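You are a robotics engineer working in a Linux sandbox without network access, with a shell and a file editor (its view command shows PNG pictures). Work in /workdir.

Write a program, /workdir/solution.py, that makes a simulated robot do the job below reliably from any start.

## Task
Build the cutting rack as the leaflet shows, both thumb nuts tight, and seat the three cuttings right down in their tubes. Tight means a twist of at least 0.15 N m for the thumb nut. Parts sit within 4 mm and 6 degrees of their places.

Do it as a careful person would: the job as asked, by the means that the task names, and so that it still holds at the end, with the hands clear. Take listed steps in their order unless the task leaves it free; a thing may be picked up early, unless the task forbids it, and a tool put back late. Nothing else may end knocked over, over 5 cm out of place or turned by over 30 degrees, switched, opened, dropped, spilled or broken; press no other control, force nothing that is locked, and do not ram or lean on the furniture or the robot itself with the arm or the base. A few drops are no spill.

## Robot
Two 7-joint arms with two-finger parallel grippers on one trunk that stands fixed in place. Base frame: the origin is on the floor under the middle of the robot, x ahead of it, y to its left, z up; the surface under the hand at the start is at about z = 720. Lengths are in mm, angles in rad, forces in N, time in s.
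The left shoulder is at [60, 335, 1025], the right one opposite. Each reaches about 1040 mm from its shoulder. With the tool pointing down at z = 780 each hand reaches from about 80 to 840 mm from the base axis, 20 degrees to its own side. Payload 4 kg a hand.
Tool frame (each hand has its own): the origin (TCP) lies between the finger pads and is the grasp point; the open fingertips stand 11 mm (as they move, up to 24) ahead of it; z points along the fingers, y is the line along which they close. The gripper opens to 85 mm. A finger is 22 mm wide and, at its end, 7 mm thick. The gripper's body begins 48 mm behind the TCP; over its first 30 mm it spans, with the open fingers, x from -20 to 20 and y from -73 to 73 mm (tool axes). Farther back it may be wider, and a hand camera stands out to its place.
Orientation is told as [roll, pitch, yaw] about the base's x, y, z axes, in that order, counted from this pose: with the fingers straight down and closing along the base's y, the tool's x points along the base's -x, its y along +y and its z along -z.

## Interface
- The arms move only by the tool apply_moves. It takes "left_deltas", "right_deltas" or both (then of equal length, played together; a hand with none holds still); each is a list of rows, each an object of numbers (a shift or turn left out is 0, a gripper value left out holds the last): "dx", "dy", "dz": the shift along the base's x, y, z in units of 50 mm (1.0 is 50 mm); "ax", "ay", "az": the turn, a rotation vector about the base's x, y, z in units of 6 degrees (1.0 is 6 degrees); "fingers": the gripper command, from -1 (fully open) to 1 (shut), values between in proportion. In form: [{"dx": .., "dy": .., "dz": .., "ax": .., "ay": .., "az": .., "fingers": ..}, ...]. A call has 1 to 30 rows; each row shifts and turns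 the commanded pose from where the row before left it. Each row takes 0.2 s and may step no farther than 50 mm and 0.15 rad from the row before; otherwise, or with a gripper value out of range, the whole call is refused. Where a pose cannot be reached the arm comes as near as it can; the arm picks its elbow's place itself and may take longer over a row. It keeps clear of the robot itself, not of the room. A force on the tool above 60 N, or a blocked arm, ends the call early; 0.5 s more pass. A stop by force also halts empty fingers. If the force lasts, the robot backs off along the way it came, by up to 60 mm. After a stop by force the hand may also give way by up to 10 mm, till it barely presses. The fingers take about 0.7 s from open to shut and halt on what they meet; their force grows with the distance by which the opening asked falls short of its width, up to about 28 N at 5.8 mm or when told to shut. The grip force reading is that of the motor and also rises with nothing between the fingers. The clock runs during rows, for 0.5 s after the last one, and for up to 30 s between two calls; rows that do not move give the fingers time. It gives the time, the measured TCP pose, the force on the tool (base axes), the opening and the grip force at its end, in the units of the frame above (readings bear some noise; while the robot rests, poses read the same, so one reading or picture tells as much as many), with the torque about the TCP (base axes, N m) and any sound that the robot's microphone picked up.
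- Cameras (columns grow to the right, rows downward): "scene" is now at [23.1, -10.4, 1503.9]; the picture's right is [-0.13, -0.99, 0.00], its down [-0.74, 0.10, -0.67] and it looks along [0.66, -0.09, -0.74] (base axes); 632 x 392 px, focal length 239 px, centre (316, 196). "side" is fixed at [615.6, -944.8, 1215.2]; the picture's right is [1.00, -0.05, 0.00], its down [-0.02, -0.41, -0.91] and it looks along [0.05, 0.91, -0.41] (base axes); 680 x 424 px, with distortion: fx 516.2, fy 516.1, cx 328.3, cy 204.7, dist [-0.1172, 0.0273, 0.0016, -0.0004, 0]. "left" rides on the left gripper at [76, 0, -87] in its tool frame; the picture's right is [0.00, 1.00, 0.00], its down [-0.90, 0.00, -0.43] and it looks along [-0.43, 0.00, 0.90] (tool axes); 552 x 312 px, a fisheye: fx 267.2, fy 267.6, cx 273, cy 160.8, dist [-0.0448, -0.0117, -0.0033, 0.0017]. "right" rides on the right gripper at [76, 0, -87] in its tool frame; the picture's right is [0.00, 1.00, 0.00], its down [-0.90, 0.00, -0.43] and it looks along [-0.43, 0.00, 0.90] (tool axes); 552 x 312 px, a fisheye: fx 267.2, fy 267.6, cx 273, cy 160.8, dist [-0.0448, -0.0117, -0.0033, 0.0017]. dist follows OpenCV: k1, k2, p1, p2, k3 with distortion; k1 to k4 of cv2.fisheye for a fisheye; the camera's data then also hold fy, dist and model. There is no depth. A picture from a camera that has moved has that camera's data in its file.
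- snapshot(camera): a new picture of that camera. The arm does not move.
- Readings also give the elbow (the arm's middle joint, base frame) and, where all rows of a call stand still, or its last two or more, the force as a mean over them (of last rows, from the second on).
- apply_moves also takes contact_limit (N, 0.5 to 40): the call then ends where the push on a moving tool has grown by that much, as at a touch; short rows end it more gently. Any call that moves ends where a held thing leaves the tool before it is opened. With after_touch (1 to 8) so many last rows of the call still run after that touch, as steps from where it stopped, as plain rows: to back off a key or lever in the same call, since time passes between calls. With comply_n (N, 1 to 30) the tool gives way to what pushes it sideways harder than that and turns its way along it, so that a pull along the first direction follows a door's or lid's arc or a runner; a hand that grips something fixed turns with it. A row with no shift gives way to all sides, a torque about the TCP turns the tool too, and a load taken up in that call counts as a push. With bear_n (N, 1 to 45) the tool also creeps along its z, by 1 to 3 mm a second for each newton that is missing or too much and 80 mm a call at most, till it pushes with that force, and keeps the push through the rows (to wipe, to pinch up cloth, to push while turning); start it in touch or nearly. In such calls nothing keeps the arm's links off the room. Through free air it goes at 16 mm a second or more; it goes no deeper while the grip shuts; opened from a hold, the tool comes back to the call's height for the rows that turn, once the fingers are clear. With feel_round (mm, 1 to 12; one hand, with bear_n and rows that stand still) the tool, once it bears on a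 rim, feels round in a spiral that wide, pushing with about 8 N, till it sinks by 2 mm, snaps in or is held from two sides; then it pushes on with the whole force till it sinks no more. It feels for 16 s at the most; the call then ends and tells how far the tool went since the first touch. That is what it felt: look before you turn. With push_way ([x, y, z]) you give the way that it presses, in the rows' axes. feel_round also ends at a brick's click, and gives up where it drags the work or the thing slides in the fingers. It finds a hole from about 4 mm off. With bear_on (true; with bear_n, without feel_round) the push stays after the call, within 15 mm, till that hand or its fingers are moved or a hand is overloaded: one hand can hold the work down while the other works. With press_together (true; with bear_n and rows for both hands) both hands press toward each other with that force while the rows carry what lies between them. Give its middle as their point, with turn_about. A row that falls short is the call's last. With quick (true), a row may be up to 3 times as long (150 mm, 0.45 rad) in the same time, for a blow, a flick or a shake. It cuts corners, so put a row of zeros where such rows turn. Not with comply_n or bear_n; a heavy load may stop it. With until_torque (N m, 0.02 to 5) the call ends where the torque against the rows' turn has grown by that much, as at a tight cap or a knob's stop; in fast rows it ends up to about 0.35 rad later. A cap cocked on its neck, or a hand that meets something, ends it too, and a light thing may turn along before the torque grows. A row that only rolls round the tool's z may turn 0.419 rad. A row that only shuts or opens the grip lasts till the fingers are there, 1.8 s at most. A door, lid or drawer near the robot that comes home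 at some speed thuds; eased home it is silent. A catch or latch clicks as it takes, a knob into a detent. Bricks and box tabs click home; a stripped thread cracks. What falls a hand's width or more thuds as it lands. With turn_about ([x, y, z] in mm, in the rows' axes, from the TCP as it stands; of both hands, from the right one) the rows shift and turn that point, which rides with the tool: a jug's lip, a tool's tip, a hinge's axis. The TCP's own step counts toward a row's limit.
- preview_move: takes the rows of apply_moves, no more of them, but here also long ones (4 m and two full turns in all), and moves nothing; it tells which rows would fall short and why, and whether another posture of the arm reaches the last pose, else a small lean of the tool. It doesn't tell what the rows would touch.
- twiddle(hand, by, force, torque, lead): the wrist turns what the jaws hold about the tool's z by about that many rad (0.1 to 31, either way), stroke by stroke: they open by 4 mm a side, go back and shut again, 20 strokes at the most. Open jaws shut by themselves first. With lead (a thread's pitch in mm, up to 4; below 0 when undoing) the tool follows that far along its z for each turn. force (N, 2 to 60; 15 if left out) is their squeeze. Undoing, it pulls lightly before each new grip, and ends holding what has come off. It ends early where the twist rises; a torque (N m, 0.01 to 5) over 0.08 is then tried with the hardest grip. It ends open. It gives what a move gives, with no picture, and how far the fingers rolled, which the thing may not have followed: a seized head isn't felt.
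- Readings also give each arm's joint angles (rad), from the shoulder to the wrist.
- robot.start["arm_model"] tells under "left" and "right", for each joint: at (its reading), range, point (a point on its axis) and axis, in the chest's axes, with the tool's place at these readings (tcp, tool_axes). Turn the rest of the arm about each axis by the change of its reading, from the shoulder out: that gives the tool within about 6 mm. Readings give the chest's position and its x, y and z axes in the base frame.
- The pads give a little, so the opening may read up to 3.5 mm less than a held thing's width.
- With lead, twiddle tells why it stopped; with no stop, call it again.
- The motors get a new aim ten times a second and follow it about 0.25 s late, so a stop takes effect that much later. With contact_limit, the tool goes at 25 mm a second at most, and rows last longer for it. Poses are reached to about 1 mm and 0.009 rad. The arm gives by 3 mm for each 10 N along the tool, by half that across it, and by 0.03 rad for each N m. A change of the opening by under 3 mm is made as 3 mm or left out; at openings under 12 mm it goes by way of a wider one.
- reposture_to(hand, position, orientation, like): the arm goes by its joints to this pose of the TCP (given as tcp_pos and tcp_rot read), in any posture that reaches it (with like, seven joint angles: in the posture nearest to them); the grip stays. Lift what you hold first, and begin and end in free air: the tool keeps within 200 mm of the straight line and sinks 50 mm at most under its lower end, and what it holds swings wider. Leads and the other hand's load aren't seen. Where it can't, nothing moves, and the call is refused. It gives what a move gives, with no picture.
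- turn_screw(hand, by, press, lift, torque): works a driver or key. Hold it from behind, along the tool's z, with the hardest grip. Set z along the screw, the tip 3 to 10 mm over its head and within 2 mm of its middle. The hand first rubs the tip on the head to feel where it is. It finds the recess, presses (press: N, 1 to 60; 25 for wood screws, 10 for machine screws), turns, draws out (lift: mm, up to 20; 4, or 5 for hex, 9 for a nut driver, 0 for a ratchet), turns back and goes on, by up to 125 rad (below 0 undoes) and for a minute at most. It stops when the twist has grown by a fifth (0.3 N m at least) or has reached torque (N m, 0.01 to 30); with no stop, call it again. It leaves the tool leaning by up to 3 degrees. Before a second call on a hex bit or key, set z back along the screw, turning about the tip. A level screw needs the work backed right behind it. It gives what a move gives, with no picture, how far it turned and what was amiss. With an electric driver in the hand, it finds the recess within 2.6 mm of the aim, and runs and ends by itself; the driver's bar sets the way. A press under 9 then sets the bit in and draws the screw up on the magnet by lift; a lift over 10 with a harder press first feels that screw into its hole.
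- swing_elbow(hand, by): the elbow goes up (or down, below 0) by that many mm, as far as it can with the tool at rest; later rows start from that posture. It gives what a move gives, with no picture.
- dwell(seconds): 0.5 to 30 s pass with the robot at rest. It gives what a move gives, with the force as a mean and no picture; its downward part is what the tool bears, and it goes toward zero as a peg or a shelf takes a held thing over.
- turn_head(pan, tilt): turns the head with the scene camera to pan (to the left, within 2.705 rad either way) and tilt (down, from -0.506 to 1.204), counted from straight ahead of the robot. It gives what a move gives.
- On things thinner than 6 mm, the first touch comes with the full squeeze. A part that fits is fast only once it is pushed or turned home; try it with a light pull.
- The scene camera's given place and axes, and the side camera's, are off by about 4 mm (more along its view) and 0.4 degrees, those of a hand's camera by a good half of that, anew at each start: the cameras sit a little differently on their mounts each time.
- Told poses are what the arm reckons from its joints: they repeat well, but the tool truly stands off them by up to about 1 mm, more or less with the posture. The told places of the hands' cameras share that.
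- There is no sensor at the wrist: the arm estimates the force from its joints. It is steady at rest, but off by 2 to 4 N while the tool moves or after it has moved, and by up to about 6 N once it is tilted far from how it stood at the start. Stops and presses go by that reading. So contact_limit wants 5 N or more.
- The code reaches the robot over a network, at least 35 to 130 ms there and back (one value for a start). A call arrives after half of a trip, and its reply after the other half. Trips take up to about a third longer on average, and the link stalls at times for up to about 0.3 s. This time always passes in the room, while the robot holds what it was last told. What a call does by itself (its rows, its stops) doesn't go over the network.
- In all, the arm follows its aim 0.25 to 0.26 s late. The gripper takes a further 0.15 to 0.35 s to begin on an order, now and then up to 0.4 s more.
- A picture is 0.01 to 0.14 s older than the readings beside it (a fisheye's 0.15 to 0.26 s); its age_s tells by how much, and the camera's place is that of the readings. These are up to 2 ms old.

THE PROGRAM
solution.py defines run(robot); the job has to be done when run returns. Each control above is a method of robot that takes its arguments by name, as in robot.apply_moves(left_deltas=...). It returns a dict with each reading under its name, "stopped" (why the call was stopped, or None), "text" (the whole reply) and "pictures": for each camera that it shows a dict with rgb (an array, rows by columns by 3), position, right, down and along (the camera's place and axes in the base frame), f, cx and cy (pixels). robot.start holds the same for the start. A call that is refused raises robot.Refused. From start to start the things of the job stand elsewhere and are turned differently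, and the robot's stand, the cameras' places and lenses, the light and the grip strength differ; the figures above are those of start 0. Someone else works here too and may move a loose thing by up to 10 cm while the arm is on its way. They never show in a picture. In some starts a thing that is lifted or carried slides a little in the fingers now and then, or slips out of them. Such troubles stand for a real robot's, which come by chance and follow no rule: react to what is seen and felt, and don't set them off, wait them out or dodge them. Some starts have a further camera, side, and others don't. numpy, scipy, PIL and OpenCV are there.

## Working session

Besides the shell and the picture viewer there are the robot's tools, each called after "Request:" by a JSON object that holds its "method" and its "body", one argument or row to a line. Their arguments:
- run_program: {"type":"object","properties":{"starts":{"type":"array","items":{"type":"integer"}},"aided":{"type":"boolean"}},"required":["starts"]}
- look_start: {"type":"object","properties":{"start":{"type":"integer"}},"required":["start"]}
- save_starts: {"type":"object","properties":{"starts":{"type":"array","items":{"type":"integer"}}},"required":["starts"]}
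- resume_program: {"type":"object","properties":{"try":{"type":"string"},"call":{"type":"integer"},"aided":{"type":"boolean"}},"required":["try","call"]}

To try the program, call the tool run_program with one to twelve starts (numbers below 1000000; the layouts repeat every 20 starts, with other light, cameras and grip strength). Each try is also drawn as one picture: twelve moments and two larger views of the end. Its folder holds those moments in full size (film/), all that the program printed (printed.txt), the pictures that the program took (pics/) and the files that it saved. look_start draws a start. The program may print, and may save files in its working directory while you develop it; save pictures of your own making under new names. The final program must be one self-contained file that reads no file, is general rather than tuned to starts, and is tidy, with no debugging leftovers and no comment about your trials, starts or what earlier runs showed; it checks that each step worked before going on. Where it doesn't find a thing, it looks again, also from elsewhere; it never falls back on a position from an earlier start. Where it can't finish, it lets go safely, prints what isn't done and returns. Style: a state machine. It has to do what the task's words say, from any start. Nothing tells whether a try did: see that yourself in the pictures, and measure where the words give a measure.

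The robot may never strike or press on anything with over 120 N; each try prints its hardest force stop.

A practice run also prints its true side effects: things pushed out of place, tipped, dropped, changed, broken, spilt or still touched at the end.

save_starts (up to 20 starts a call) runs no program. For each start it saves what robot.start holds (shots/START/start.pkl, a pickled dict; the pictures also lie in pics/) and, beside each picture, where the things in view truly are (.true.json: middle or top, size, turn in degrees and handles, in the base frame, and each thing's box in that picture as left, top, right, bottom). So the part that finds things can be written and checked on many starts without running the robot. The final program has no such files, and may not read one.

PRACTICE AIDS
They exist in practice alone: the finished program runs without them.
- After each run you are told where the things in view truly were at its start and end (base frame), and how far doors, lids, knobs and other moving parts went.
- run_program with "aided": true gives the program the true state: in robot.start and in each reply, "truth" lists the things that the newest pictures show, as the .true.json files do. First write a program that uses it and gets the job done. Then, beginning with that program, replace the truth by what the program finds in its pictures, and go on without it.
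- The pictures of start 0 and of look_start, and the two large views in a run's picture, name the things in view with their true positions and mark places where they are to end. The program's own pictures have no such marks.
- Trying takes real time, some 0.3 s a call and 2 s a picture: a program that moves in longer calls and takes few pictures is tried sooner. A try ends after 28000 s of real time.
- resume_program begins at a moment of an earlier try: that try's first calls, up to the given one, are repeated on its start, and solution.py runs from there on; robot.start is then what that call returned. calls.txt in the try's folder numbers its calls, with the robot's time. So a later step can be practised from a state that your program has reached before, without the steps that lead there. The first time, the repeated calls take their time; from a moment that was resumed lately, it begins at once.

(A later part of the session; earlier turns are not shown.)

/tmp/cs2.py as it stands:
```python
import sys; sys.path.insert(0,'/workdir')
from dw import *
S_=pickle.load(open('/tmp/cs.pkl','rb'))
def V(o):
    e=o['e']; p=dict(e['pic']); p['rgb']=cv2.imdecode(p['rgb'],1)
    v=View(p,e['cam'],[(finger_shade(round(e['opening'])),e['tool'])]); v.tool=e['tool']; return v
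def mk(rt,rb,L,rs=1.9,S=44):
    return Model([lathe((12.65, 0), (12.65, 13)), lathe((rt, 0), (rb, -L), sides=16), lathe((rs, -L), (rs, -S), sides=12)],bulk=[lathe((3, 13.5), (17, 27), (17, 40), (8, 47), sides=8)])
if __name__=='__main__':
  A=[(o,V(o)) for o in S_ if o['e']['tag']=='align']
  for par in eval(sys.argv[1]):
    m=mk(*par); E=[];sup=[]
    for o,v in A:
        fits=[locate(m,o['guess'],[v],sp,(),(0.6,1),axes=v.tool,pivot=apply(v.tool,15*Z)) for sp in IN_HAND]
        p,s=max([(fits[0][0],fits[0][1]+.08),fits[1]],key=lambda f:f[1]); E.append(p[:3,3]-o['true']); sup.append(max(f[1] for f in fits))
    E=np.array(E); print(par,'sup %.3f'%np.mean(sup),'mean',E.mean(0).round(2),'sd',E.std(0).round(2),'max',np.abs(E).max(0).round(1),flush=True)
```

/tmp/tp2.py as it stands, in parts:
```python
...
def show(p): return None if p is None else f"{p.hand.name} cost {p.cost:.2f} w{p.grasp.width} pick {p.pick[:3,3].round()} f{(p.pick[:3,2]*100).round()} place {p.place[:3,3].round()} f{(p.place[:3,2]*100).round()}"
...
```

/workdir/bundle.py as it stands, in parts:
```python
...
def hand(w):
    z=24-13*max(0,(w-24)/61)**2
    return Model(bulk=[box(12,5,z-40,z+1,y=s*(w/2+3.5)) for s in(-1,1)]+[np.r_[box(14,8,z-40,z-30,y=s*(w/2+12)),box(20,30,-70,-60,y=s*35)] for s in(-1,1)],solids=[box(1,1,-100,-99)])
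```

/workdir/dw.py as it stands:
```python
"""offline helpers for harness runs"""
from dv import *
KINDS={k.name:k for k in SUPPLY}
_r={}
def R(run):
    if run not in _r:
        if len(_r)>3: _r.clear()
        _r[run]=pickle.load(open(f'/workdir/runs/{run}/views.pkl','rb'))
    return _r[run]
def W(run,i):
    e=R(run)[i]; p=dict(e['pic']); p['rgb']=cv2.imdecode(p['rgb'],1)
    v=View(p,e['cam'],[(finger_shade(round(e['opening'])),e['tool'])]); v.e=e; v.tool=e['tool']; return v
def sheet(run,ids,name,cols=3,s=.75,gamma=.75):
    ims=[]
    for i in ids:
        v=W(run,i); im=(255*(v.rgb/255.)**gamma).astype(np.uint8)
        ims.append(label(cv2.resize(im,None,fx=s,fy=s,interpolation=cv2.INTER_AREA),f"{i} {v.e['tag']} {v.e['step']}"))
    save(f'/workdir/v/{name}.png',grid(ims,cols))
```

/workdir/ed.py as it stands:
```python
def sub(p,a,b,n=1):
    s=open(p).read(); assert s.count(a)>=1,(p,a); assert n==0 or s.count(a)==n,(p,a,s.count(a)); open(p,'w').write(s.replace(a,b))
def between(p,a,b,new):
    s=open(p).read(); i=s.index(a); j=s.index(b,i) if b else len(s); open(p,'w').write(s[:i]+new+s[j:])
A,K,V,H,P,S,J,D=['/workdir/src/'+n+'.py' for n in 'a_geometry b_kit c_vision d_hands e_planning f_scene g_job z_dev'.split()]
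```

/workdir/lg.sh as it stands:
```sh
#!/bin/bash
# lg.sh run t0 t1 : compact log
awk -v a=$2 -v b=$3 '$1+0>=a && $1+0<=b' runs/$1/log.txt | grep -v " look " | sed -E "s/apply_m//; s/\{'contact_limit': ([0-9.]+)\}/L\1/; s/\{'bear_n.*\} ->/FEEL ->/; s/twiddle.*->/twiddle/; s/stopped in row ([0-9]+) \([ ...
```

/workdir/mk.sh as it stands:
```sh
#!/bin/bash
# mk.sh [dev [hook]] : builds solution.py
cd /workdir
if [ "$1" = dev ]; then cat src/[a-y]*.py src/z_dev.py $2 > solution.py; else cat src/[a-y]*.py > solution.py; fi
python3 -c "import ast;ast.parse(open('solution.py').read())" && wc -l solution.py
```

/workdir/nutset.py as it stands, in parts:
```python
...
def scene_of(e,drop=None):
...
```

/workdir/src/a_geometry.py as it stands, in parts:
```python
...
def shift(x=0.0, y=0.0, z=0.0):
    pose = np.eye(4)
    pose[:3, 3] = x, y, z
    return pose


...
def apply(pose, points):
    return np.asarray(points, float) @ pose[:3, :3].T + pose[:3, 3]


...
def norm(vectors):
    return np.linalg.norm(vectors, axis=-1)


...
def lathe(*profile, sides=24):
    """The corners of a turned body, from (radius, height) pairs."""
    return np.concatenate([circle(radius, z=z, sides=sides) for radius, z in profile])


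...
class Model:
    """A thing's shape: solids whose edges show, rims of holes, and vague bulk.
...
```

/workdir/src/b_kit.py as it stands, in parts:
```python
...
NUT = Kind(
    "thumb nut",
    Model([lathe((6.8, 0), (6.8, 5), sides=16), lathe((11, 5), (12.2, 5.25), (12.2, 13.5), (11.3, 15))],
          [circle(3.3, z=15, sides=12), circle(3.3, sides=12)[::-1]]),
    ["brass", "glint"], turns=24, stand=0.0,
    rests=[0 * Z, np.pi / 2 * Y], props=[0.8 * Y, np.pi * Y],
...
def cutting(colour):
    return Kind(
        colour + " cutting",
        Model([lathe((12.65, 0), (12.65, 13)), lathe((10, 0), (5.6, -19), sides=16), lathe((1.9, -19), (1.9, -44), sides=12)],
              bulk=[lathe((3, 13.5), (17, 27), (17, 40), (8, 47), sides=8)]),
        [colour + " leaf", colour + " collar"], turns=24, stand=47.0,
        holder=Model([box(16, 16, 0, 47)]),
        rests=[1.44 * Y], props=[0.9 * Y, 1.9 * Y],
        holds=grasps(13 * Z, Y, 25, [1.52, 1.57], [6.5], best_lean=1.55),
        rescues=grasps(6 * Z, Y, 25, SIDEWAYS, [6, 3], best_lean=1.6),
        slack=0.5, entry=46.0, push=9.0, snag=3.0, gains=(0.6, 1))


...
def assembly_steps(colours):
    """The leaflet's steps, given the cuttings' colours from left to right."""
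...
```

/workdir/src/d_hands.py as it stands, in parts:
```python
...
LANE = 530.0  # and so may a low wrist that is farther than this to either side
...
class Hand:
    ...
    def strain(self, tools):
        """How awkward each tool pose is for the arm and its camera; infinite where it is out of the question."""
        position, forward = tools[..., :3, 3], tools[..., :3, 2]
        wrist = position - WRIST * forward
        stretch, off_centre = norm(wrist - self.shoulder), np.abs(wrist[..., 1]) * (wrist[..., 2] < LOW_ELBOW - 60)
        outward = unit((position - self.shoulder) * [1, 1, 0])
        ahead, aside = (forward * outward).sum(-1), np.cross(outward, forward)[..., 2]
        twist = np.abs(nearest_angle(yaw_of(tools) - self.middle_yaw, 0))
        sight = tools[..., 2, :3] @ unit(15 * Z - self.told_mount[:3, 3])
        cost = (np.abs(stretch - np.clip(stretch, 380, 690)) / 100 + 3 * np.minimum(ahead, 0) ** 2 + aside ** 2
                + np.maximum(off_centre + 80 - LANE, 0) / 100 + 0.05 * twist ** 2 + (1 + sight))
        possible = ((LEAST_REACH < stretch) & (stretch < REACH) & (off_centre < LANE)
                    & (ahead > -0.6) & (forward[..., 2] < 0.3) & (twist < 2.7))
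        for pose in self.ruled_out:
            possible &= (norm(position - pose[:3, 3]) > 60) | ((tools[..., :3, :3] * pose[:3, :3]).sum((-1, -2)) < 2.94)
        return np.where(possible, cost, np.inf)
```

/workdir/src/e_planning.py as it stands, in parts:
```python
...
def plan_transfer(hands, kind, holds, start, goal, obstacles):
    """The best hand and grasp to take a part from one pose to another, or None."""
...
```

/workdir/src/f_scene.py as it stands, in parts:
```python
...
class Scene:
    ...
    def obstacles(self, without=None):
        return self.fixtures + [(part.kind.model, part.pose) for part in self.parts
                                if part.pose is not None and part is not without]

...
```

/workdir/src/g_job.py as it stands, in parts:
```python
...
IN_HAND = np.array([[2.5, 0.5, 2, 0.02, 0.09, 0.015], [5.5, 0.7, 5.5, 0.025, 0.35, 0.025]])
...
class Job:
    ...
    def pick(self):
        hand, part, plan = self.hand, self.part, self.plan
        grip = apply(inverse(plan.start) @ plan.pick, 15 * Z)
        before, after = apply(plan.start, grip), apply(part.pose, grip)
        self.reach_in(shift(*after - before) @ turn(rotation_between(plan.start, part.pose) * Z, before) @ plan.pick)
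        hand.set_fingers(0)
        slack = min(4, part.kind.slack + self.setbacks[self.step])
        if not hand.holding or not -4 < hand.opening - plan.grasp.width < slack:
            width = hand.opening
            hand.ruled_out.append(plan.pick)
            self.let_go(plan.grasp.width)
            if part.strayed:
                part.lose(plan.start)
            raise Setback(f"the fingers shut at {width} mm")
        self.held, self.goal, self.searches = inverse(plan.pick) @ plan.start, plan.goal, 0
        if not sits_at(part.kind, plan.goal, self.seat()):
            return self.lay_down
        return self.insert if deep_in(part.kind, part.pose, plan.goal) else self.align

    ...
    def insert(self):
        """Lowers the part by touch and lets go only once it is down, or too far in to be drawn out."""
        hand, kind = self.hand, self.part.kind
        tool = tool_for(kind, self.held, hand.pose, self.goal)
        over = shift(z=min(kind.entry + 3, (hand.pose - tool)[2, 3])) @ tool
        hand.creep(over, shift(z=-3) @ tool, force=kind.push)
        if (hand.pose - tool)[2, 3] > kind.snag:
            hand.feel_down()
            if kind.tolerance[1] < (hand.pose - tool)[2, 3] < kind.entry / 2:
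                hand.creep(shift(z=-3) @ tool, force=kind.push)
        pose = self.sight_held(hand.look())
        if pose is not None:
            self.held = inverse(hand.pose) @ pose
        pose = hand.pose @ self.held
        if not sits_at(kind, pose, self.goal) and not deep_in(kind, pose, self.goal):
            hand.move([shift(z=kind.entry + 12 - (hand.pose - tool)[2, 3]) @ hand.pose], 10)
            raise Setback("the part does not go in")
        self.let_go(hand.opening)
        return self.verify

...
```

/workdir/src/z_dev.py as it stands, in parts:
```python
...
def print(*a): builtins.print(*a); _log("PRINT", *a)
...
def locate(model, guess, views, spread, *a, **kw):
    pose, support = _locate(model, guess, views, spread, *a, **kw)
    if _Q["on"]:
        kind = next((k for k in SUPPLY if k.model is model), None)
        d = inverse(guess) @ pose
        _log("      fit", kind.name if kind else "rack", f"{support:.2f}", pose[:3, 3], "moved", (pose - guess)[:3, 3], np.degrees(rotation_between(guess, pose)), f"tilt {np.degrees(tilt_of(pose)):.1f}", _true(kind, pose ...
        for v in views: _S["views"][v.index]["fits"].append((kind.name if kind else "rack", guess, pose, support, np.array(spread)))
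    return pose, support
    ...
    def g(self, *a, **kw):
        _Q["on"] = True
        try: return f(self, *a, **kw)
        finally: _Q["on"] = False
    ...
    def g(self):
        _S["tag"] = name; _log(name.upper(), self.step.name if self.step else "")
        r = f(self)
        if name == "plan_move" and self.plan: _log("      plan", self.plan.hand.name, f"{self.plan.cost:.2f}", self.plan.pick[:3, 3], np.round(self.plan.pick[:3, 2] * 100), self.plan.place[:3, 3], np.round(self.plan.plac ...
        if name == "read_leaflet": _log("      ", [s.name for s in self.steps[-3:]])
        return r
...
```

View /workdir/v/yl.png

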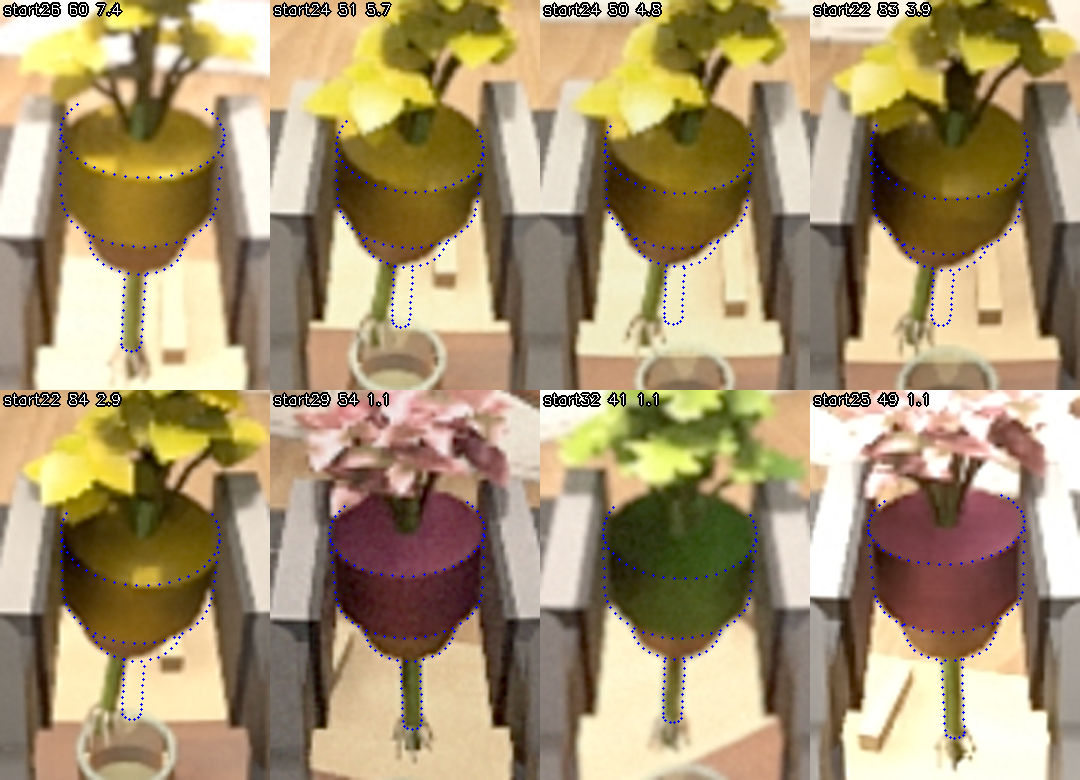

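```bash
cd /workdir && cat > /tmp/cs4.py <<'E'
import sys; sys.path.insert(0,'/tmp')
from cs2 import *
m=mk(9,8,10,1.9,36)
seen=set(); A=[]
for o in S_:
    k=(o['run'],o['colour'])
    if o['e']['tag']=='align' and k not in seen:
        seen.add(k)
        if o['tilt']<7 or o['run']=='040_start26': A.append((o,V(o)))
G=np.array([o['guess'][:3,3]-o['true'] for o,v in A]); print(len(A),'guess',G.mean(0),G.std(0),np.abs(G).max(0))
print([(o['run'][1:],o['colour'][0],g.round(1)) for (o,v),g in zip(A,G) if norm(g)>2.5])
wide=[locate(m,o['guess'],[v],IN_HAND[1],(),(0.6,1),axes=v.tool,pivot=apply(v.tool,15*Z)) for o,v in A]
for sx,sz in ((2.5,2),(2.5,1),(2.5,.6),(1.5,1)):
    E=[]
    for (o,v),w in zip(A,wide):
        sp=IN_HAND[0].copy(); sp[0]=sx; sp[2]=sz
        f=locate(m,o['guess'],[v],sp,(),(0.6,1),axes=v.tool,pivot=apply(v.tool,15*Z))
        p,s=max([(f[0],f[1]+.08),w],key=lambda f:f[1]); E.append(p[:3,3]-o['true'])
    E=np.array(E); print(sx,sz,'mean',E.mean(0).round(2),'sd',E.std(0).round(2),'max',np.abs(E).max(0).round(1),[(o['run'][1:],o['colour'][0],g.round(1)) for (o,v),g in zip(A,E) if norm(g[:2])>2])
E
python3 /tmp/cs4.py
```

```text
36 guess [-0.21 -0.29 -1.31] [0.93 0.7  1.43] [1.99 1.74 4.87]
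[('30_start23', 'p', array([ 1.5,  0.6, -1.9])), ('30_start27', 'y', array([-0.8,  0.1, -4.9])), ('30_start29', 'p', array([-0.4,  0.5, -3.9])), ('30_start29', 'y', array([-2. , -0.1, -4.4])), ('35_start26', 'p', array([ 1.3,  0. , -2.3])), ('35_start32', 'p', array([-0.8, -1.3, -3.4])), ('40_start21', 'p', array([ 0.9,  0.8, -3.1])), ('40_start26', 'y', array([-0.9, -0.1, -3.5]))]
2.5 2 mean [ 0.4  -0.21 -0.09] sd [0.58 0.65 0.8 ] max [1.5 1.4 1.6] []
2.5 1 mean [ 0.06 -0.18  0.33] sd [0.7  0.57 0.89] max [1.5 1.3 2.1] []
2.5 0.6 mean [-0.1  -0.18  0.52] sd [0.78 0.54 0.95] max [1.5 1.3 2.3] []
1.5 1 mean [ 0.27 -0.19  0.07] sd [0.63 0.61 0.84] max [1.5 1.4 1.8] []
```

```bash
cd /workdir && python3 - <<'E'
from ed import *
sub(K,'''        Model([lathe((12.65, 0), (12.65, 13)), lathe((10, 0), (5.6, -19), sides=16), lathe((1.9, -19), (1.9, -44), sides=12)],
              bulk=[lathe((3, 13.5), (17, 27), (17, 40), (8, 47), sides=8)]),
''','''        Model([lathe((12.65, 0), (12.65, 13)), lathe((9, 0), (8, -10), sides=16), lathe((1.9, -10), (1.9, -36), sides=12)],
              bulk=[lathe((3, 13.5), (17, 27), (17, 40), (8, 47), sides=8), lathe((1, -36.5), (3, -44), sides=8)]),
''')
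sub(J,"over = shift(z=min(kind.entry + 3, (hand.pose - tool)[2, 3])) @ tool","over = shift(z=min(kind.entry, (hand.pose - tool)[2, 3]) + 3) @ tool")
sub(J,"slack = min(4, part.kind.slack + self.setbacks[self.step])","slack = min(4, part.kind.slack + self.setbacks[self.step] / 3)")
sub(H,'''        cost = (np.abs(stretch - np.clip(stretch, 380, 690)) / 100 + 3 * np.minimum(ahead, 0) ** 2 + aside ** 2
                + np.maximum(off_centre + 80 - LANE, 0) / 100 + 0.05 * twist ** 2 + (1 + sight))
''','''        cost = (np.abs(stretch - np.clip(stretch, 350, 690)) / 100 + np.maximum(off_centre + 80 - LANE, 0) / 100
                + np.maximum(-self.side * position[..., 1] - 200, 0) / 300
                + 3 * np.minimum(ahead, 0) ** 2 + aside ** 2 + 0.05 * twist ** 2 + (1 + sight))
''')
E
./mk.sh dev; cat nutset.py | head -50; cat dv.py | head -30
```

```text
1921 solution.py
from dw import *
ALL=['024_start0','024_start1']+[f'025_start{k}' for k in range(2,12)]
KEY={"upright": "upright", "rail": "rail", "thumb nut": "nut", "tube": "rooting", "green cutting": "ivy", "pink cutting": "nerve", "yellow cutting": "peper"}
def tru(e,n,g):
    c=apply(g,KINDS[n].model.centre); ts=[t for t in e['truth'] if KEY[n] in t['name']]
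    return min(ts,key=lambda t:norm(np.array(t['centre'])-c)) if ts else None
def first_aligns(name,runs=ALL):
    for run in runs:
        r=R(run)
        for i,e in enumerate(r):
            if e['tag']=='align' and r[i-1]['tag']=='approach' and e['fits'] and name in e['fits'][0][0]: yield run,i
def scene_of(e,drop=None):
    "Scene as the log entry knew it"
    s=Scene(); s.base=e['base']; s.fixtures=[(BASE.holder,e['holders'][0]),(BASE.model,e['holders'][1])]
    for T in e['holders'][2:]:
        y,x=T[1,3],T[0,3]
        k=RAIL if x>800 else UPRIGHT if y>60 else TUBE if x>660 else CUTTINGS['green']
        s.fixtures.append((k.holder,T))
    s.parts=[Part(KINDS[n]) for n,T in e['parts']]
    for p,(n,T) in zip(s.parts,e['parts']): p.pose=T
    return s
def cmp(e,kind,pose):
    t=tru(e,kind.name,pose); c=apply(pose,kind.model.centre)
    return f"c{np.round(c).astype(int)} t{np.degrees(tilt_of(pose)):3.0f}" + (f" | err {np.round(c-t['centre'],1)} true t{t['tilt']}" if t else " | no truth")
"""offline helpers"""
import pickle,glob,sys,os
import numpy as np, cv2
from cam import save,grid
G={}
for f in sorted(glob.glob('/workdir/src/[a-y]*.py')): exec(compile(open(f).read(),f,'exec'),G)
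globals().update({k:v for k,v in G.items() if not k.startswith('__')})
np.set_printoptions(precision=2,suppress=True,linewidth=170)
RUNS=[f'runs/016_start{k}' for k in(1,2,3,4)]+[f'runs/017_start{k}' for k in(7,8,10,11,12,13,14,15)]
_c={}
def L(run):
    if run not in _c:
        _c.clear(); _c[run]={e['tag']:e for e in pickle.load(open(f'/workdir/{run}/log.pkl','rb'))}
    return _c[run]
def campose(p):
    T=np.eye(4); T[:3,:3]=Rotation.from_matrix(np.c_[p['right'],p['down'],p['along']]).as_matrix(); T[:3,3]=p['position']; return T
def tcp(e):
    h=e['cam']; T=np.eye(4); T[:3,:3]=Rotation.from_euler('xyz',e['st'][h+'_tcp_rot']).as_matrix(); T=T@DOWN; T[:3,3]=e['st'][h+'_tcp_pos']; return T
def overlay(view,items,s=3,crop=None,pad=15,gamma=.75,blockers=()):
    E=[Edges(m,T,view,blockers) for m,T in items]
    U=np.concatenate([e.pixels for e in E])
    H,W=view.rgb.shape[:2]
    if crop is None:
        if len(U)==0: crop=(0,0,W,H)
        else: crop=(max(0,int(U[:,0].min()-pad)),max(0,int(U[:,1].min()-pad)),min(W,int(U[:,0].max()+pad)),min(H,int(U[:,1].max()+pad)))
    x0,y0,x1,y1=crop
    if s>20: s=s/max(x1-x0,y1-y0)
    im=(255*(view.rgb[y0:y1,x0:x1]/255.)**gamma).astype(np.uint8)
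    im=cv2.resize(im,None,fx=s,fy=s,interpolation=cv2.INTER_CUBIC)
    for k,e in enumerate(E):
```

```bash
cd /workdir && cat > /tmp/tp3.py <<'E'
import sys; sys.path.insert(0,'/tmp')
from tp2 import *
for run in ('040_start28','040_start21'):
  r=R(run); seen=set()
  steps={s.name:s for s in assembly_steps(['green','pink','yellow'])}
  for i,e in enumerate(r):
    if e['tag']=='approach' and e['step'] not in seen:
        seen.add(e['step']); s=scene_of(e); st=steps[e['step']]; g=e['fits'][0][1]
        part=min((p for p in s.parts if p.kind is st.kind),key=lambda p:norm((p.pose-g)[:3,3]))
        print(e['step'],show(plan_transfer(hands,st.kind,st.kind.holds,part.pose,s.base@shift(*st.seat)@shift(z=6*(st.kind is NUT)),s.obstacles(part))))
E
python3 /tmp/tp3.py
```

```text
right upright right cost 0.17 w14 pick [697. 160. 794.] f[ 56.   0. -83.] place [ 712. -165.  801.] f[ 56.  -0. -83.]
left upright left cost 0.10 w14 pick [698. 236. 795.] f[ 48.  -0. -88.] place [713.  15. 802.] f[ 48.  -0. -88.]
rail right cost 2.23 w42.5 pick [844. -78. 765.] f[ 29.  20. -94.] place [714. -78. 831.] f[ 29.  20. -94.]
right thumb nut right cost 0.35 w24 pick [607. 159. 759.] f[ 10.  10. -99.] place [ 717. -166.  854.] f[ 13.   7. -99.]
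left thumb nut left cost 0.47 w24 pick [604. 240. 760.] f[ 26. -14. -96.] place [714.  18. 855.] f[ 26. -15. -96.]
left tube right cost 0.05 w24 pick [ 691. -292.  834.] f[ 47.  12. -88.] place [712. -33. 848.] f[ 42.  24. -88.]
middle tube right cost 0.06 w24 pick [ 691. -358.  834.] f[ 48.   0. -88.] place [712. -79. 848.] f[ 42.  24. -88.]
right tube right cost 0.07 w24 pick [ 691. -427.  834.] f[ 48.   0. -88.] place [ 712. -125.  848.] f[ 42.  24. -88.]
green cutting right cost 1.56 w25 pick [ 597. -368.  793.] f[97. 25. -0.] place [702. -33. 852.] f[97. 26. -0.]
pink cutting right cost 1.60 w25 pick [ 597. -433.  792.] f[100.   0.  -0.] place [702. -79. 852.] f[97. 26. -0.]
yellow cutting right cost 1.51 w25 pick [ 599. -285.  794.] f[ 86. -51.  -5.] place [ 702. -125.  853.] f[97. 26. -5.]
right upright right cost 0.17 w14 pick [697. 160. 794.] f[ 56.   0. -83.] place [ 713. -165.  800.] f[ 56.   0. -83.]
left upright left cost 0.10 w14 pick [698. 235. 795.] f[ 48.  -0. -88.] place [714.  15. 801.] f[ 48.   0. -88.]
rail right cost 2.15 w42.5 pick [844. -78. 765.] f[ 29.  20. -94.] place [714. -78. 831.] f[ 29.  20. -94.]
right thumb nut right cost 0.35 w24 pick [606. 159. 758.] f[ 13.   7. -99.] place [ 717. -166.  853.] f[ 13.   8. -99.]
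left thumb nut left cost 0.47 w24 pick [603. 238. 760.] f[ 29.  -7. -95.] place [714.  18. 855.] f[ 26. -15. -96.]
left tube right cost 0.05 w24 pick [ 691. -292.  835.] f[ 46.  13. -88.] place [713. -32. 848.] f[ 41.  24. -88.]
middle tube right cost 0.06 w24 pick [ 691. -358.  835.] f[ 48.   0. -88.] place [713. -78. 848.] f[ 41.  24. -88.]
right tube right cost 0.07 w24 pick [ 692. -428.  834.] f[ 48.   1. -88.] place [ 713. -124.  848.] f[ 41.  24. -88.]
green cutting right cost 1.54 w25 pick [ 597. -369.  793.] f[97. 26. -0.] place [703. -33. 852.] f[97. 26. -0.]
pink cutting right cost 1.59 w25 pick [ 597. -434.  792.] f[100.   1.  -0.] place [703. -79. 852.] f[97. 26. -0.]
yellow cutting right cost 1.49 w25 pick [ 599. -288.  792.] f[ 87. -49.  -5.] place [ 703. -125.  853.] f[96. 26. -5.]
```

```bash
cd /workdir && sed -i 's/np.clip(stretch, 350, 690)/np.clip(stretch, 330, 690)/' src/d_hands.py && python3 /tmp/tp3.py | grep cutting; ./mk.sh dev
```

```text
green cutting right cost 1.36 w25 pick [ 597. -368.  793.] f[97. 25. -0.] place [702. -33. 852.] f[97. 26. -0.]
pink cutting right cost 1.40 w25 pick [ 597. -433.  792.] f[100.   0.  -0.] place [702. -79. 852.] f[97. 26. -0.]
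yellow cutting right cost 1.34 w25 pick [ 597. -289.  794.] f[ 96. -27.  -0.] place [ 702. -125.  852.] f[97. 26. -0.]
green cutting right cost 1.34 w25 pick [ 597. -369.  793.] f[97. 26. -0.] place [703. -33. 852.] f[97. 26. -0.]
pink cutting right cost 1.39 w25 pick [ 597. -434.  792.] f[100.   1.  -0.] place [703. -79. 852.] f[97. 26. -0.]
yellow cutting right cost 1.34 w25 pick [ 598. -292.  791.] f[ 97. -25.  -0.] place [ 703. -125.  852.] f[97. 26. -0.]
1921 solution.py
```

Request:
{"method": "run_program", "body": {
  "starts": [20,25,26,28],
  "aided": true
}}

```text
start 20: the program ran to its end; ended at 988 s after 358 calls; force stops 0; side effects: none; picture: runs/041_start20/film.png
truly, at the start (base frame, mm): rack upright middle [703.0, 235.0, 777.0], turned -90.0 degrees; rack upright middle [703.0, 160.0, 777.0], turned -90.0 degrees; tube rail middle [848.0, -75.0, 749.0], turned -90.0 degrees; rooting tube middle [698.0, -290.0, 778.0], turned -90.0 degrees; rooting tube middle [698.0, -359.0, 778.0], turned -90.0 degrees; rooting tube middle [698.0, -428.0, 778.0], turned -90.0 degrees; ivy cutting middle [612.0, -363.0, 779.0], turned -90.0 degrees; nerve plant cutting middle [613.0, -432.0, 775.0], turned -90.0 degrees; peperomia cutting middle [615.0, -296.0, 780.0], turned -90.0 degrees; thumb nut middle [608.0, 235.0, 739.0], turned -90.0 degrees; thumb nut middle [608.0, 160.0, 739.0], turned -90.0 degrees; plant guide card middle [524.0, -881.0, 829.0], turned -158.0 degrees; clip jar lid middle [474.0, -965.0, 879.0], turned to 220.0 degrees (shut 0.0, open 220.0); plastic beaker middle [379.0, -944.0, 801.0], turned 180.0 degrees; plant guide card middle [107.0, -883.0, 829.0], turned -174.0 degrees; marble pebble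 middle [319.0, -953.0, 768.0], turned 7.0 degrees
truly, at the end (base frame, mm): rack upright middle [717.0, 14.0, 784.0], turned -90.0 degrees; rack upright middle [717.0, -165.0, 784.0], turned -91.0 degrees; tube rail middle [717.0, -76.0, 815.0], turned -90.0 degrees; rooting tube middle [716.0, -30.0, 793.0], turned -74.0 degrees; rooting tube middle [716.0, -76.0, 793.0], turned -59.0 degrees; rooting tube middle [718.0, -121.0, 793.0], turned -56.0 degrees; ivy cutting middle [716.0, -28.0, 839.0], turned -90.0 degrees; nerve plant cutting middle [715.0, -75.0, 835.0], turned -81.0 degrees; peperomia cutting middle [720.0, -120.0, 840.0], turned -63.0 degrees; thumb nut middle [717.0, 14.0, 828.0], turned -142.0 degrees; thumb nut middle [717.0, -165.0, 827.0], turned -130.0 degrees
truly, parts that move: clip jar lid turns from 0 (shut) to 220 (open) degrees: 220 at the start, 220 to 220 on the way, 220 at the end
right thumb nut: stands up to 0.48 N m
left thumb nut: stands up to 0.31 N m
yellow cutting: the arm fell short
yellow cutting: stopped in row 4 (right hand): the arm was blocked (upper arm on something outside); the commanded pose is now the measured one
yellow cutting: the part lies a little differently
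The rack is built, both nuts are tight and the cuttings are seated.

start 25: the program ran to its end; ended at 979 s after 348 calls; force stops 0; side effects: none; picture: runs/041_start25/film.png
truly, at the start (base frame, mm): rack upright middle [703.0, 235.0, 777.0], turned -90.0 degrees; rack upright middle [703.0, 160.0, 777.0], turned -90.0 degrees; tube rail middle [848.0, -75.0, 749.0], turned -90.0 degrees; rooting tube middle [698.0, -290.0, 778.0], turned -90.0 degrees; rooting tube middle [698.0, -359.0, 778.0], turned -90.0 degrees; rooting tube middle [698.0, -428.0, 778.0], turned -90.0 degrees; ivy cutting middle [612.0, -363.0, 779.0], turned -90.0 degrees; nerve plant cutting middle [613.0, -432.0, 775.0], turned -90.0 degrees; peperomia cutting middle [615.0, -296.0, 780.0], turned -90.0 degrees; thumb nut middle [608.0, 235.0, 739.0], turned -90.0 degrees; thumb nut middle [608.0, 160.0, 739.0], turned -90.0 degrees; cutting rack base middle [718.0, -75.0, 742.0], turned -90.0 degrees; cutting rack board middle [728.0, -75.0, 749.0], turned -90.0 degrees
truly, at the end (base frame, mm): rack upright middle [718.0, 14.0, 783.0], turned -91.0 degrees; rack upright middle [718.0, -165.0, 783.0], turned -91.0 degrees; tube rail middle [718.0, -75.0, 815.0], turned -90.0 degrees; rooting tube middle [719.0, -29.0, 793.0], turned -76.0 degrees; rooting tube middle [719.0, -76.0, 793.0], turned -60.0 degrees; rooting tube middle [719.0, -121.0, 793.0], turned -75.0 degrees; ivy cutting middle [718.0, -28.0, 839.0], turned -93.0 degrees; nerve plant cutting middle [719.0, -75.0, 835.0], turned -87.0 degrees; peperomia cutting middle [720.0, -119.0, 840.0], turned -36.0 degrees; thumb nut middle [718.0, 14.0, 827.0], turned -134.0 degrees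; thumb nut middle [718.0, -165.0, 827.0], turned -137.0 degrees
right thumb nut: stands up to 0.62 N m
left thumb nut: stands up to 0.36 N m
yellow cutting: the arm fell short
yellow cutting: stopped in row 4 (right hand): the arm was blocked (upper arm on something outside); the commanded pose is now the measured one
The rack is built, both nuts are tight and the cuttings are seated.

start 26: the program ran to its end; ended at 1246 s after 476 calls; force stops 0; side effects: none; picture: runs/041_start26/film.png
truly, at the start (base frame, mm): rack upright middle [703.0, 235.0, 777.0], turned -90.0 degrees; rack upright middle [703.0, 160.0, 777.0], turned -90.0 degrees; tube rail middle [848.0, -75.0, 749.0], turned -90.0 degrees; rooting tube middle [698.0, -290.0, 778.0], turned -90.0 degrees; rooting tube middle [698.0, -359.0, 778.0], turned -90.0 degrees; rooting tube middle [698.0, -428.0, 778.0], turned -90.0 degrees; ivy cutting middle [612.0, -363.0, 779.0], turned -90.0 degrees; nerve plant cutting middle [613.0, -432.0, 775.0], turned -90.0 degrees; peperomia cutting middle [615.0, -296.0, 780.0], turned -90.0 degrees; thumb nut middle [608.0, 235.0, 739.0], turned -90.0 degrees; thumb nut middle [608.0, 160.0, 739.0], turned -90.0 degrees; cutting rack base middle [718.0, -75.0, 742.0], turned -90.0 degrees; cutting rack board middle [728.0, -75.0, 749.0], turned -90.0 degrees
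truly, at the end (base frame, mm): rack upright middle [718.0, 14.0, 783.0], turned -90.0 degrees; rack upright middle [718.0, -165.0, 783.0], turned -91.0 degrees; tube rail middle [718.0, -76.0, 815.0], turned -89.0 degrees; rooting tube middle [718.0, -29.0, 793.0], turned -75.0 degrees; rooting tube middle [718.0, -76.0, 793.0], turned -59.0 degrees; rooting tube middle [719.0, -121.0, 793.0], turned -60.0 degrees; ivy cutting middle [717.0, -27.0, 839.0], turned -90.0 degrees; nerve plant cutting middle [718.0, -74.0, 835.0], turned -78.0 degrees; peperomia cutting middle [721.0, -119.0, 840.0], turned -39.0 degrees; thumb nut middle [718.0, 14.0, 827.0], turned -122.0 degrees; thumb nut middle [718.0, -165.0, 827.0], turned -127.0 degrees
right thumb nut: stands up to 0.19 N m
left thumb nut: stands up to 0.30 N m
yellow cutting: the arm fell short
yellow cutting: stopped in row 4 (right hand): the arm was blocked (upper arm on something outside); the commanded pose is now the measured one
The rack is built, both nuts are tight and the cuttings are seated.

start 28: the program ran to its end; ended at 1145 s after 414 calls; force stops 0; side effects: none; picture: runs/041_start28/film.png
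truly, at the start (base frame, mm): rack upright middle [703.0, 235.0, 777.0], turned -90.0 degrees; rack upright middle [703.0, 160.0, 777.0], turned -90.0 degrees; tube rail middle [848.0, -75.0, 749.0], turned -90.0 degrees; rooting tube middle [698.0, -290.0, 778.0], turned -90.0 degrees; rooting tube middle [698.0, -359.0, 778.0], turned -90.0 degrees; rooting tube middle [698.0, -428.0, 778.0], turned -90.0 degrees; ivy cutting middle [612.0, -363.0, 779.0], turned -90.0 degrees; nerve plant cutting middle [613.0, -432.0, 775.0], turned -90.0 degrees; peperomia cutting middle [615.0, -296.0, 780.0], turned -90.0 degrees; thumb nut middle [608.0, 235.0, 739.0], turned -90.0 degrees; thumb nut middle [608.0, 160.0, 739.0], turned -90.0 degrees; cutting rack base middle [718.0, -75.0, 742.0], turned -90.0 degrees; cutting rack board middle [728.0, -75.0, 749.0], turned -90.0 degrees
truly, at the end (base frame, mm): rack upright middle [719.0, 14.0, 784.0], turned -90.0 degrees; rack upright middle [719.0, -166.0, 784.0], turned -91.0 degrees; tube rail middle [719.0, -76.0, 815.0], turned -89.0 degrees; rooting tube middle [718.0, -30.0, 793.0], turned -75.0 degrees; rooting tube middle [718.0, -76.0, 793.0], turned -61.0 degrees; rooting tube middle [719.0, -123.0, 793.0], turned -70.0 degrees; ivy cutting middle [717.0, -29.0, 839.0], turned -91.0 degrees; nerve plant cutting middle [718.0, -74.0, 835.0], turned -82.0 degrees; peperomia cutting middle [721.0, -121.0, 840.0], turned -41.0 degrees; thumb nut middle [719.0, 13.0, 828.0], turned -134.0 degrees; thumb nut middle [720.0, -166.0, 828.0], turned -155.0 degrees
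right thumb nut: stands up to 0.29 N m
left thumb nut: stands up to 0.42 N m
yellow cutting: the arm fell short
yellow cutting: stopped in row 4 (right hand): the arm was blocked (upper arm on something outside); the commanded pose is now the measured one
yellow cutting: the fingers shut at 30.8 mm
yellow cutting: the fingers shut at 31.1 mm
yellow cutting: the fingers shut at 30.8 mm
yellow cutting: the fingers shut at 31.7 mm
The rack is built, both nuts are tight and the cuttings are seated.
```

```bash
cd /workdir; t=$(grep "PLAN_MOVE yellow" runs/041_start25/log.txt | head -1 | awk '{print $1}'); W=215 ./lg.sh 041_start25 $(python3 -c "print($t-3)") $(python3 -c "print($t+62)") | grep -v " fit " | head -70
```

```text
 897.3 r 1 -> [702.6 -80.2 847.1] f[96 26 5] y-2.89 j[-0.2 1.6 -0.9 1.9 0.4 -1.6 1. ] e[471 -418 1001] w34.4 F [2.8, 2.1, 2.2] 
 899.7 r 5 -> [658.6 -91.5 842. ] f[96 26 5] y-2.90 j[-0.2 1.7 -0.9 2. 0.4 -1.7 1. ] e[470 -419 990] w34.4 F [3.8, 2.2, 0.1] 
 899.7 VERIFY pink cutting
 899.7 PLAN_MOVE yellow cutting
 899.7 plan right 1.33 [597.7 -291.2 792.4] [96. -27. -0.] [702.3 -125.9 852.6] [97. 26. -0.] w 25 goal [719. -121.5 839.6] ruled out [0, 0]
 899.7 APPROACH yellow cutting
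 901.6 r 1 -> [658.6 -91.6 841.8] f[96 26 5] y-2.90 j[-0.2 1.7 -0.9 2. 0.4 -1.7 1. ] e[470 -419 990] w53.3 F [3.8, 2.2, 0.2] 
 903.3 r 5 -> [616.8 -167. 821.7] f[100 6 -3] y-3.10 j[-0.2 1.7 -0.9 2.2 0.3 -2. 1.1] e[463 -429 955] w53.3 F [4.4, 3.1, 0.7] 
 904.4 r swing_e 0 {'by': 44.89999999999998} -> [617.1 -166.6 821.9] f[100 6 -3] y-3.10 j[-0.2 1.7 -0.9 2.2 0.3 -2. 1. ] e[466 -421 964] w53.3 F [2.9, 2.9, 0.0] right hand out of reach, approached as far as the arm 
 906.2 r 5 -> [577.9 -243.1 848.5] f[99 -16 -2] y2.98 j[-0.4 2.2 -1.3 2.3 0.7 -2.1 1.8] e[368 -484 782] w53.3 F [4.1, 2.5, 1.2] 
 907.1 r swing_e 0 {'by': 218.0} -> [578. -242.9 848.6] f[99 -16 -2] y2.98 j[-0.4 2.2 -1.3 2.3 0.7 -2.1 1.8] e[368 -484 783] w53.3 F [4.0, 2.6, 1.3] right hand out of reach, approached as far as the arm can: row 1
 908.0 r 5 -> [578. -242.9 848.6] f[99 -16 -2] y2.98 j[-0.4 2.2 -1.3 2.3 0.7 -2.1 1.8] e[368 -484 783] w53.3 F [4.0, 2.6, 1.3] right hand out of reach, approached as far as the arm can: row 1 (row 1: joint 2, 6 at i
 908.0 MISS [23.6 36.3 56.1] [0.3 1.3 6.3]
 908.0 PRINT yellow cutting: the arm fell short
 908.0 PLAN_MOVE yellow cutting
 908.0 plan right 1.44 [597.7 -300.2 792.4] [97. 25. -0.] [702.3 -125.9 852.6] [97. 26. -0.] w 25 goal [719. -121.5 839.6] ruled out [1, 0]
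 908.0 APPROACH yellow cutting
 910.4 r 5 -> [581.1 -232.6 858.7] f[99 -11 -3] y3.03 j[-0.4 2.2 -1.3 2.3 0.7 -2. 1.8] e[371 -485 787] w53.3 F [3.8, 0.9, 1.1] STOP4: the arm was blocked (upper arm on something outside); the commanded pose is now t
 910.4 MISS [27. 78.9 66.2] [-0.1 1.9 -21. ]
 910.4 PRINT yellow cutting: STOP4: the arm was blocked (upper arm on something outside); the commanded pose is now the measured one
 910.4 PLAN_MOVE yellow cutting
 910.4 NOREACH r [599.5 -287.1 793.3] [702.3 -125.9 853.4] right hand would fall short: row 1, 2, 3, 4 (row 1: joint 2, 6 at its end (1 is at the shoulder); short by 31.0 mm and 0.157 rad; another posture of the arm
 912.3 r 5 -> [640.4 -230.5 930.1] f[100 -6 -6] y3.09 j[-0.4 2. -1.6 2.3 0.4 -1.9 1.9] e[401 -504 850] w53.3 F [3.1, 0.8, -0.6] 
 914.2 r swing_e 0 {'by': 150.10000000000002} -> [640.1 -230.6 929.9] f[100 -6 -5] y3.09 j[-0.4 1.7 -1.3 2.3 0.2 -2. 1.4] e[441 -506 988] w53.3 F [2.7, 1.4, 0.9] 
 915.8 r 5 -> [700.3 -230. 1000.8] f[100 0 -7] y3.14 j[-0.5 1.5 -1.5 2.2 -0.1 -1.7 1.4] e[423 -540 1057] w53.3 F [3.0, 1.7, -1.0] 
 916.6 r 1 -> [700.2 -229.9 1000.4] f[100 0 -7] y3.14 j[-0.5 1.5 -1.5 2.2 -0.1 -1.7 1.4] e[423 -541 1056] w53.3 F [2.9, 1.7, -0.9] 
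 923.7 r repostu 0 {'position': [700.0, -230.0, 1000.0], 'orientation': [1.7763568394002505e-15, 1.5, -3.1415926535897913]} -> [700. -229.9 1000.1] f[100 0 -7] y-3.14 j[0.4 0.8 0.1 2.2 -0.3 -1.3 -0. ] e[333 -235 133
 923.7 plan right 1.51 [599.5 -287.1 793.3] [86. -51. -5.] [702.3 -125.9 853.4] [96. 26. -5.] w 25 goal [719. -121.5 839.6] ruled out [2, 0]
 923.7 APPROACH yellow cutting
 925.6 r 5 -> [643.8 -244.3 918.7] f[97 -21 -11] y2.93 j[0.5 1. 0. 2.3 -0.7 -1.5 -0.1] e[365 -170 1267] w53.3 F [3.8, 3.1, 1.1] 
 927.3 r 5 -> [574.3 -260.7 830.2] f[88 -46 -7] y2.66 j[0.6 1.3 -0.1 2.1 -1.2 -1.7 -0.2] e[384 -95 1155] w53.3 F [3.4, 0.6, 1.9] 
 928.5 r 3 -> [560.8 -264.1 795.7] f[86 -51 -5] y2.61 j[0.7 1.4 -0.1 2.1 -1.2 -1.7 -0.2] e[386 -79 1110] w53.3 F [4.3, 2.2, 2.4] 
 928.5 PICK yellow cutting
 929.7 r 2 -> [568.4 -268.5 795.6] f[86 -51 -5] y2.61 j[0.7 1.4 -0.1 2.1 -1.2 -1.7 -0.2] e[390 -83 1112] w53.3 F [2.3, 1.5, 1.0] 
 933.0 r 13 L7.0 -> [598.5 -286.5 792.8] f[86 -51 -5] y2.61 j[0.6 1.4 -0. 2. -1.1 -1.7 -0.2] e[404 -105 1113] w53.3 F [2.1, 2.4, 0.3] 
 934.4 r 1 -> [597.5 -286.6 792.9] f[86 -51 -6] y2.61 j[0.6 1.4 -0. 2. -1.1 -1.7 -0.2] e[404 -105 1115] w25.6 F [2.6, 1.3, 1.5] 
 934.4 ALIGN yellow cutting
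 936.1 r 5 -> [616.8 -251.5 859.8] f[92 -36 -13] y2.78 j[0.6 1.1 -0. 2.2 -1. -1.6 -0.1] e[380 -129 1210] w25.6 F [1.8, 0.0, 1.0] 
 937.9 r 5 -> [647.1 -194.9 866.4] f[98 -8 -17] y3.06 j[0.5 1.1 0. 2.2 -0.6 -1.5 -0.1] e[379 -148 1230] w25.6 F [3.0, 0.9, -0.7] 
 939.5 r 5 -> [677.6 -137.1 912.9] f[97 21 -8] y-2.94 j[0.5 1. 0.1 2.2 -0.2 -1.5 -0.1] e[379 -177 1252] w25.6 F [3.0, 1.2, -0.7] 
 940.7 r 3 -> [683.1 -125.8 921.5] f[96 26 -5] y-2.89 j[0.4 1. 0.1 2.2 -0.1 -1.5 -0.1] e[382 -180 1250] w25.6 F [2.0, 1.3, -1.4] 
 942.8 r 5 -> [678.8 -126.7 916.1] f[96 26 8] y-2.82 j[0.5 1.1 0.1 2.1 -0.2 -1.8 -0.1] e[403 -162 1201] w25.6 F [4.3, 2.4, -0.1] 
 944.6 r 4 -> [699.6 -126.2 904.8] f[96 25 9] y-2.81 j[0.5 1.2 0.1 2.1 -0.2 -1.7 -0.1] e[409 -163 1189] w25.6 F [3.2, 2.5, 1.4] 
 944.6 INSERT yellow cutting
 949.6 r 22 L9.0 -> [699.5 -125.1 847.1] f[96 26 9] y-2.81 j[0.5 1.3 0.1 2. -0.2 -1.8 -0.1] e[429 -155 1128] w25.6 F [2.2, 0.8, 7.3] 
 951.7 r 1 -> [699.4 -125.2 847. ] f[96 25 9] y-2.81 j[0.5 1.3 0.1 2. -0.2 -1.8 -0.1] e[429 -155 1128] w54.0 F [2.8, 0.9, 2.6] 
 953.1 r 4 -> [655.4 -137.3 840.6] f[96 25 8] y-2.81 j[0.5 1.4 0.1 2.1 -0.2 -1.9 -0.1] e[430 -151 1114] w54.0 F [4.4, 2.4, 0.2] 
 953.1 VERIFY yellow cutting
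 953.1 INSPECT 
 954.9 r 1 -> [655.6 -137.4 840.5] f[96 25 8] y-2.81 j[0.5 1.4 0.1 2.1 -0.2 -1.9 -0.1] e[431 -152 1114] w85.1 F [4.4, 2.4, 0.2] 
 956.6 r 5 -> [627.8 -125.9 874.9] f[98 10 -16] y-3.03 j[0.5 1.1 -0.1 2.3 -0.5 -1.6 -0. ] e[379 -152 1234] w85.1 F [4.6, 1.7, -0.4] 
 958.0 r 4 -> [614.5 -120.7 892.2] f[96 0 -26] y3.13 j[0.6 0.9 -0.1 2.2 -0.7 -1.4 0.1] e[340 -155 1286] w85.1 F [3.0, 0.8, 1.1] 
 960.3 r 7 -> [629.2 -30.1 913. ] f[91 0 -41] y-3.14 j[0.7 0.8 -0.2 2. -1. -1. 0.5] e[294 -151 1325] w85.1 F [3.6, 1.3, 1.4] 
 960.3 RETIRE 
```

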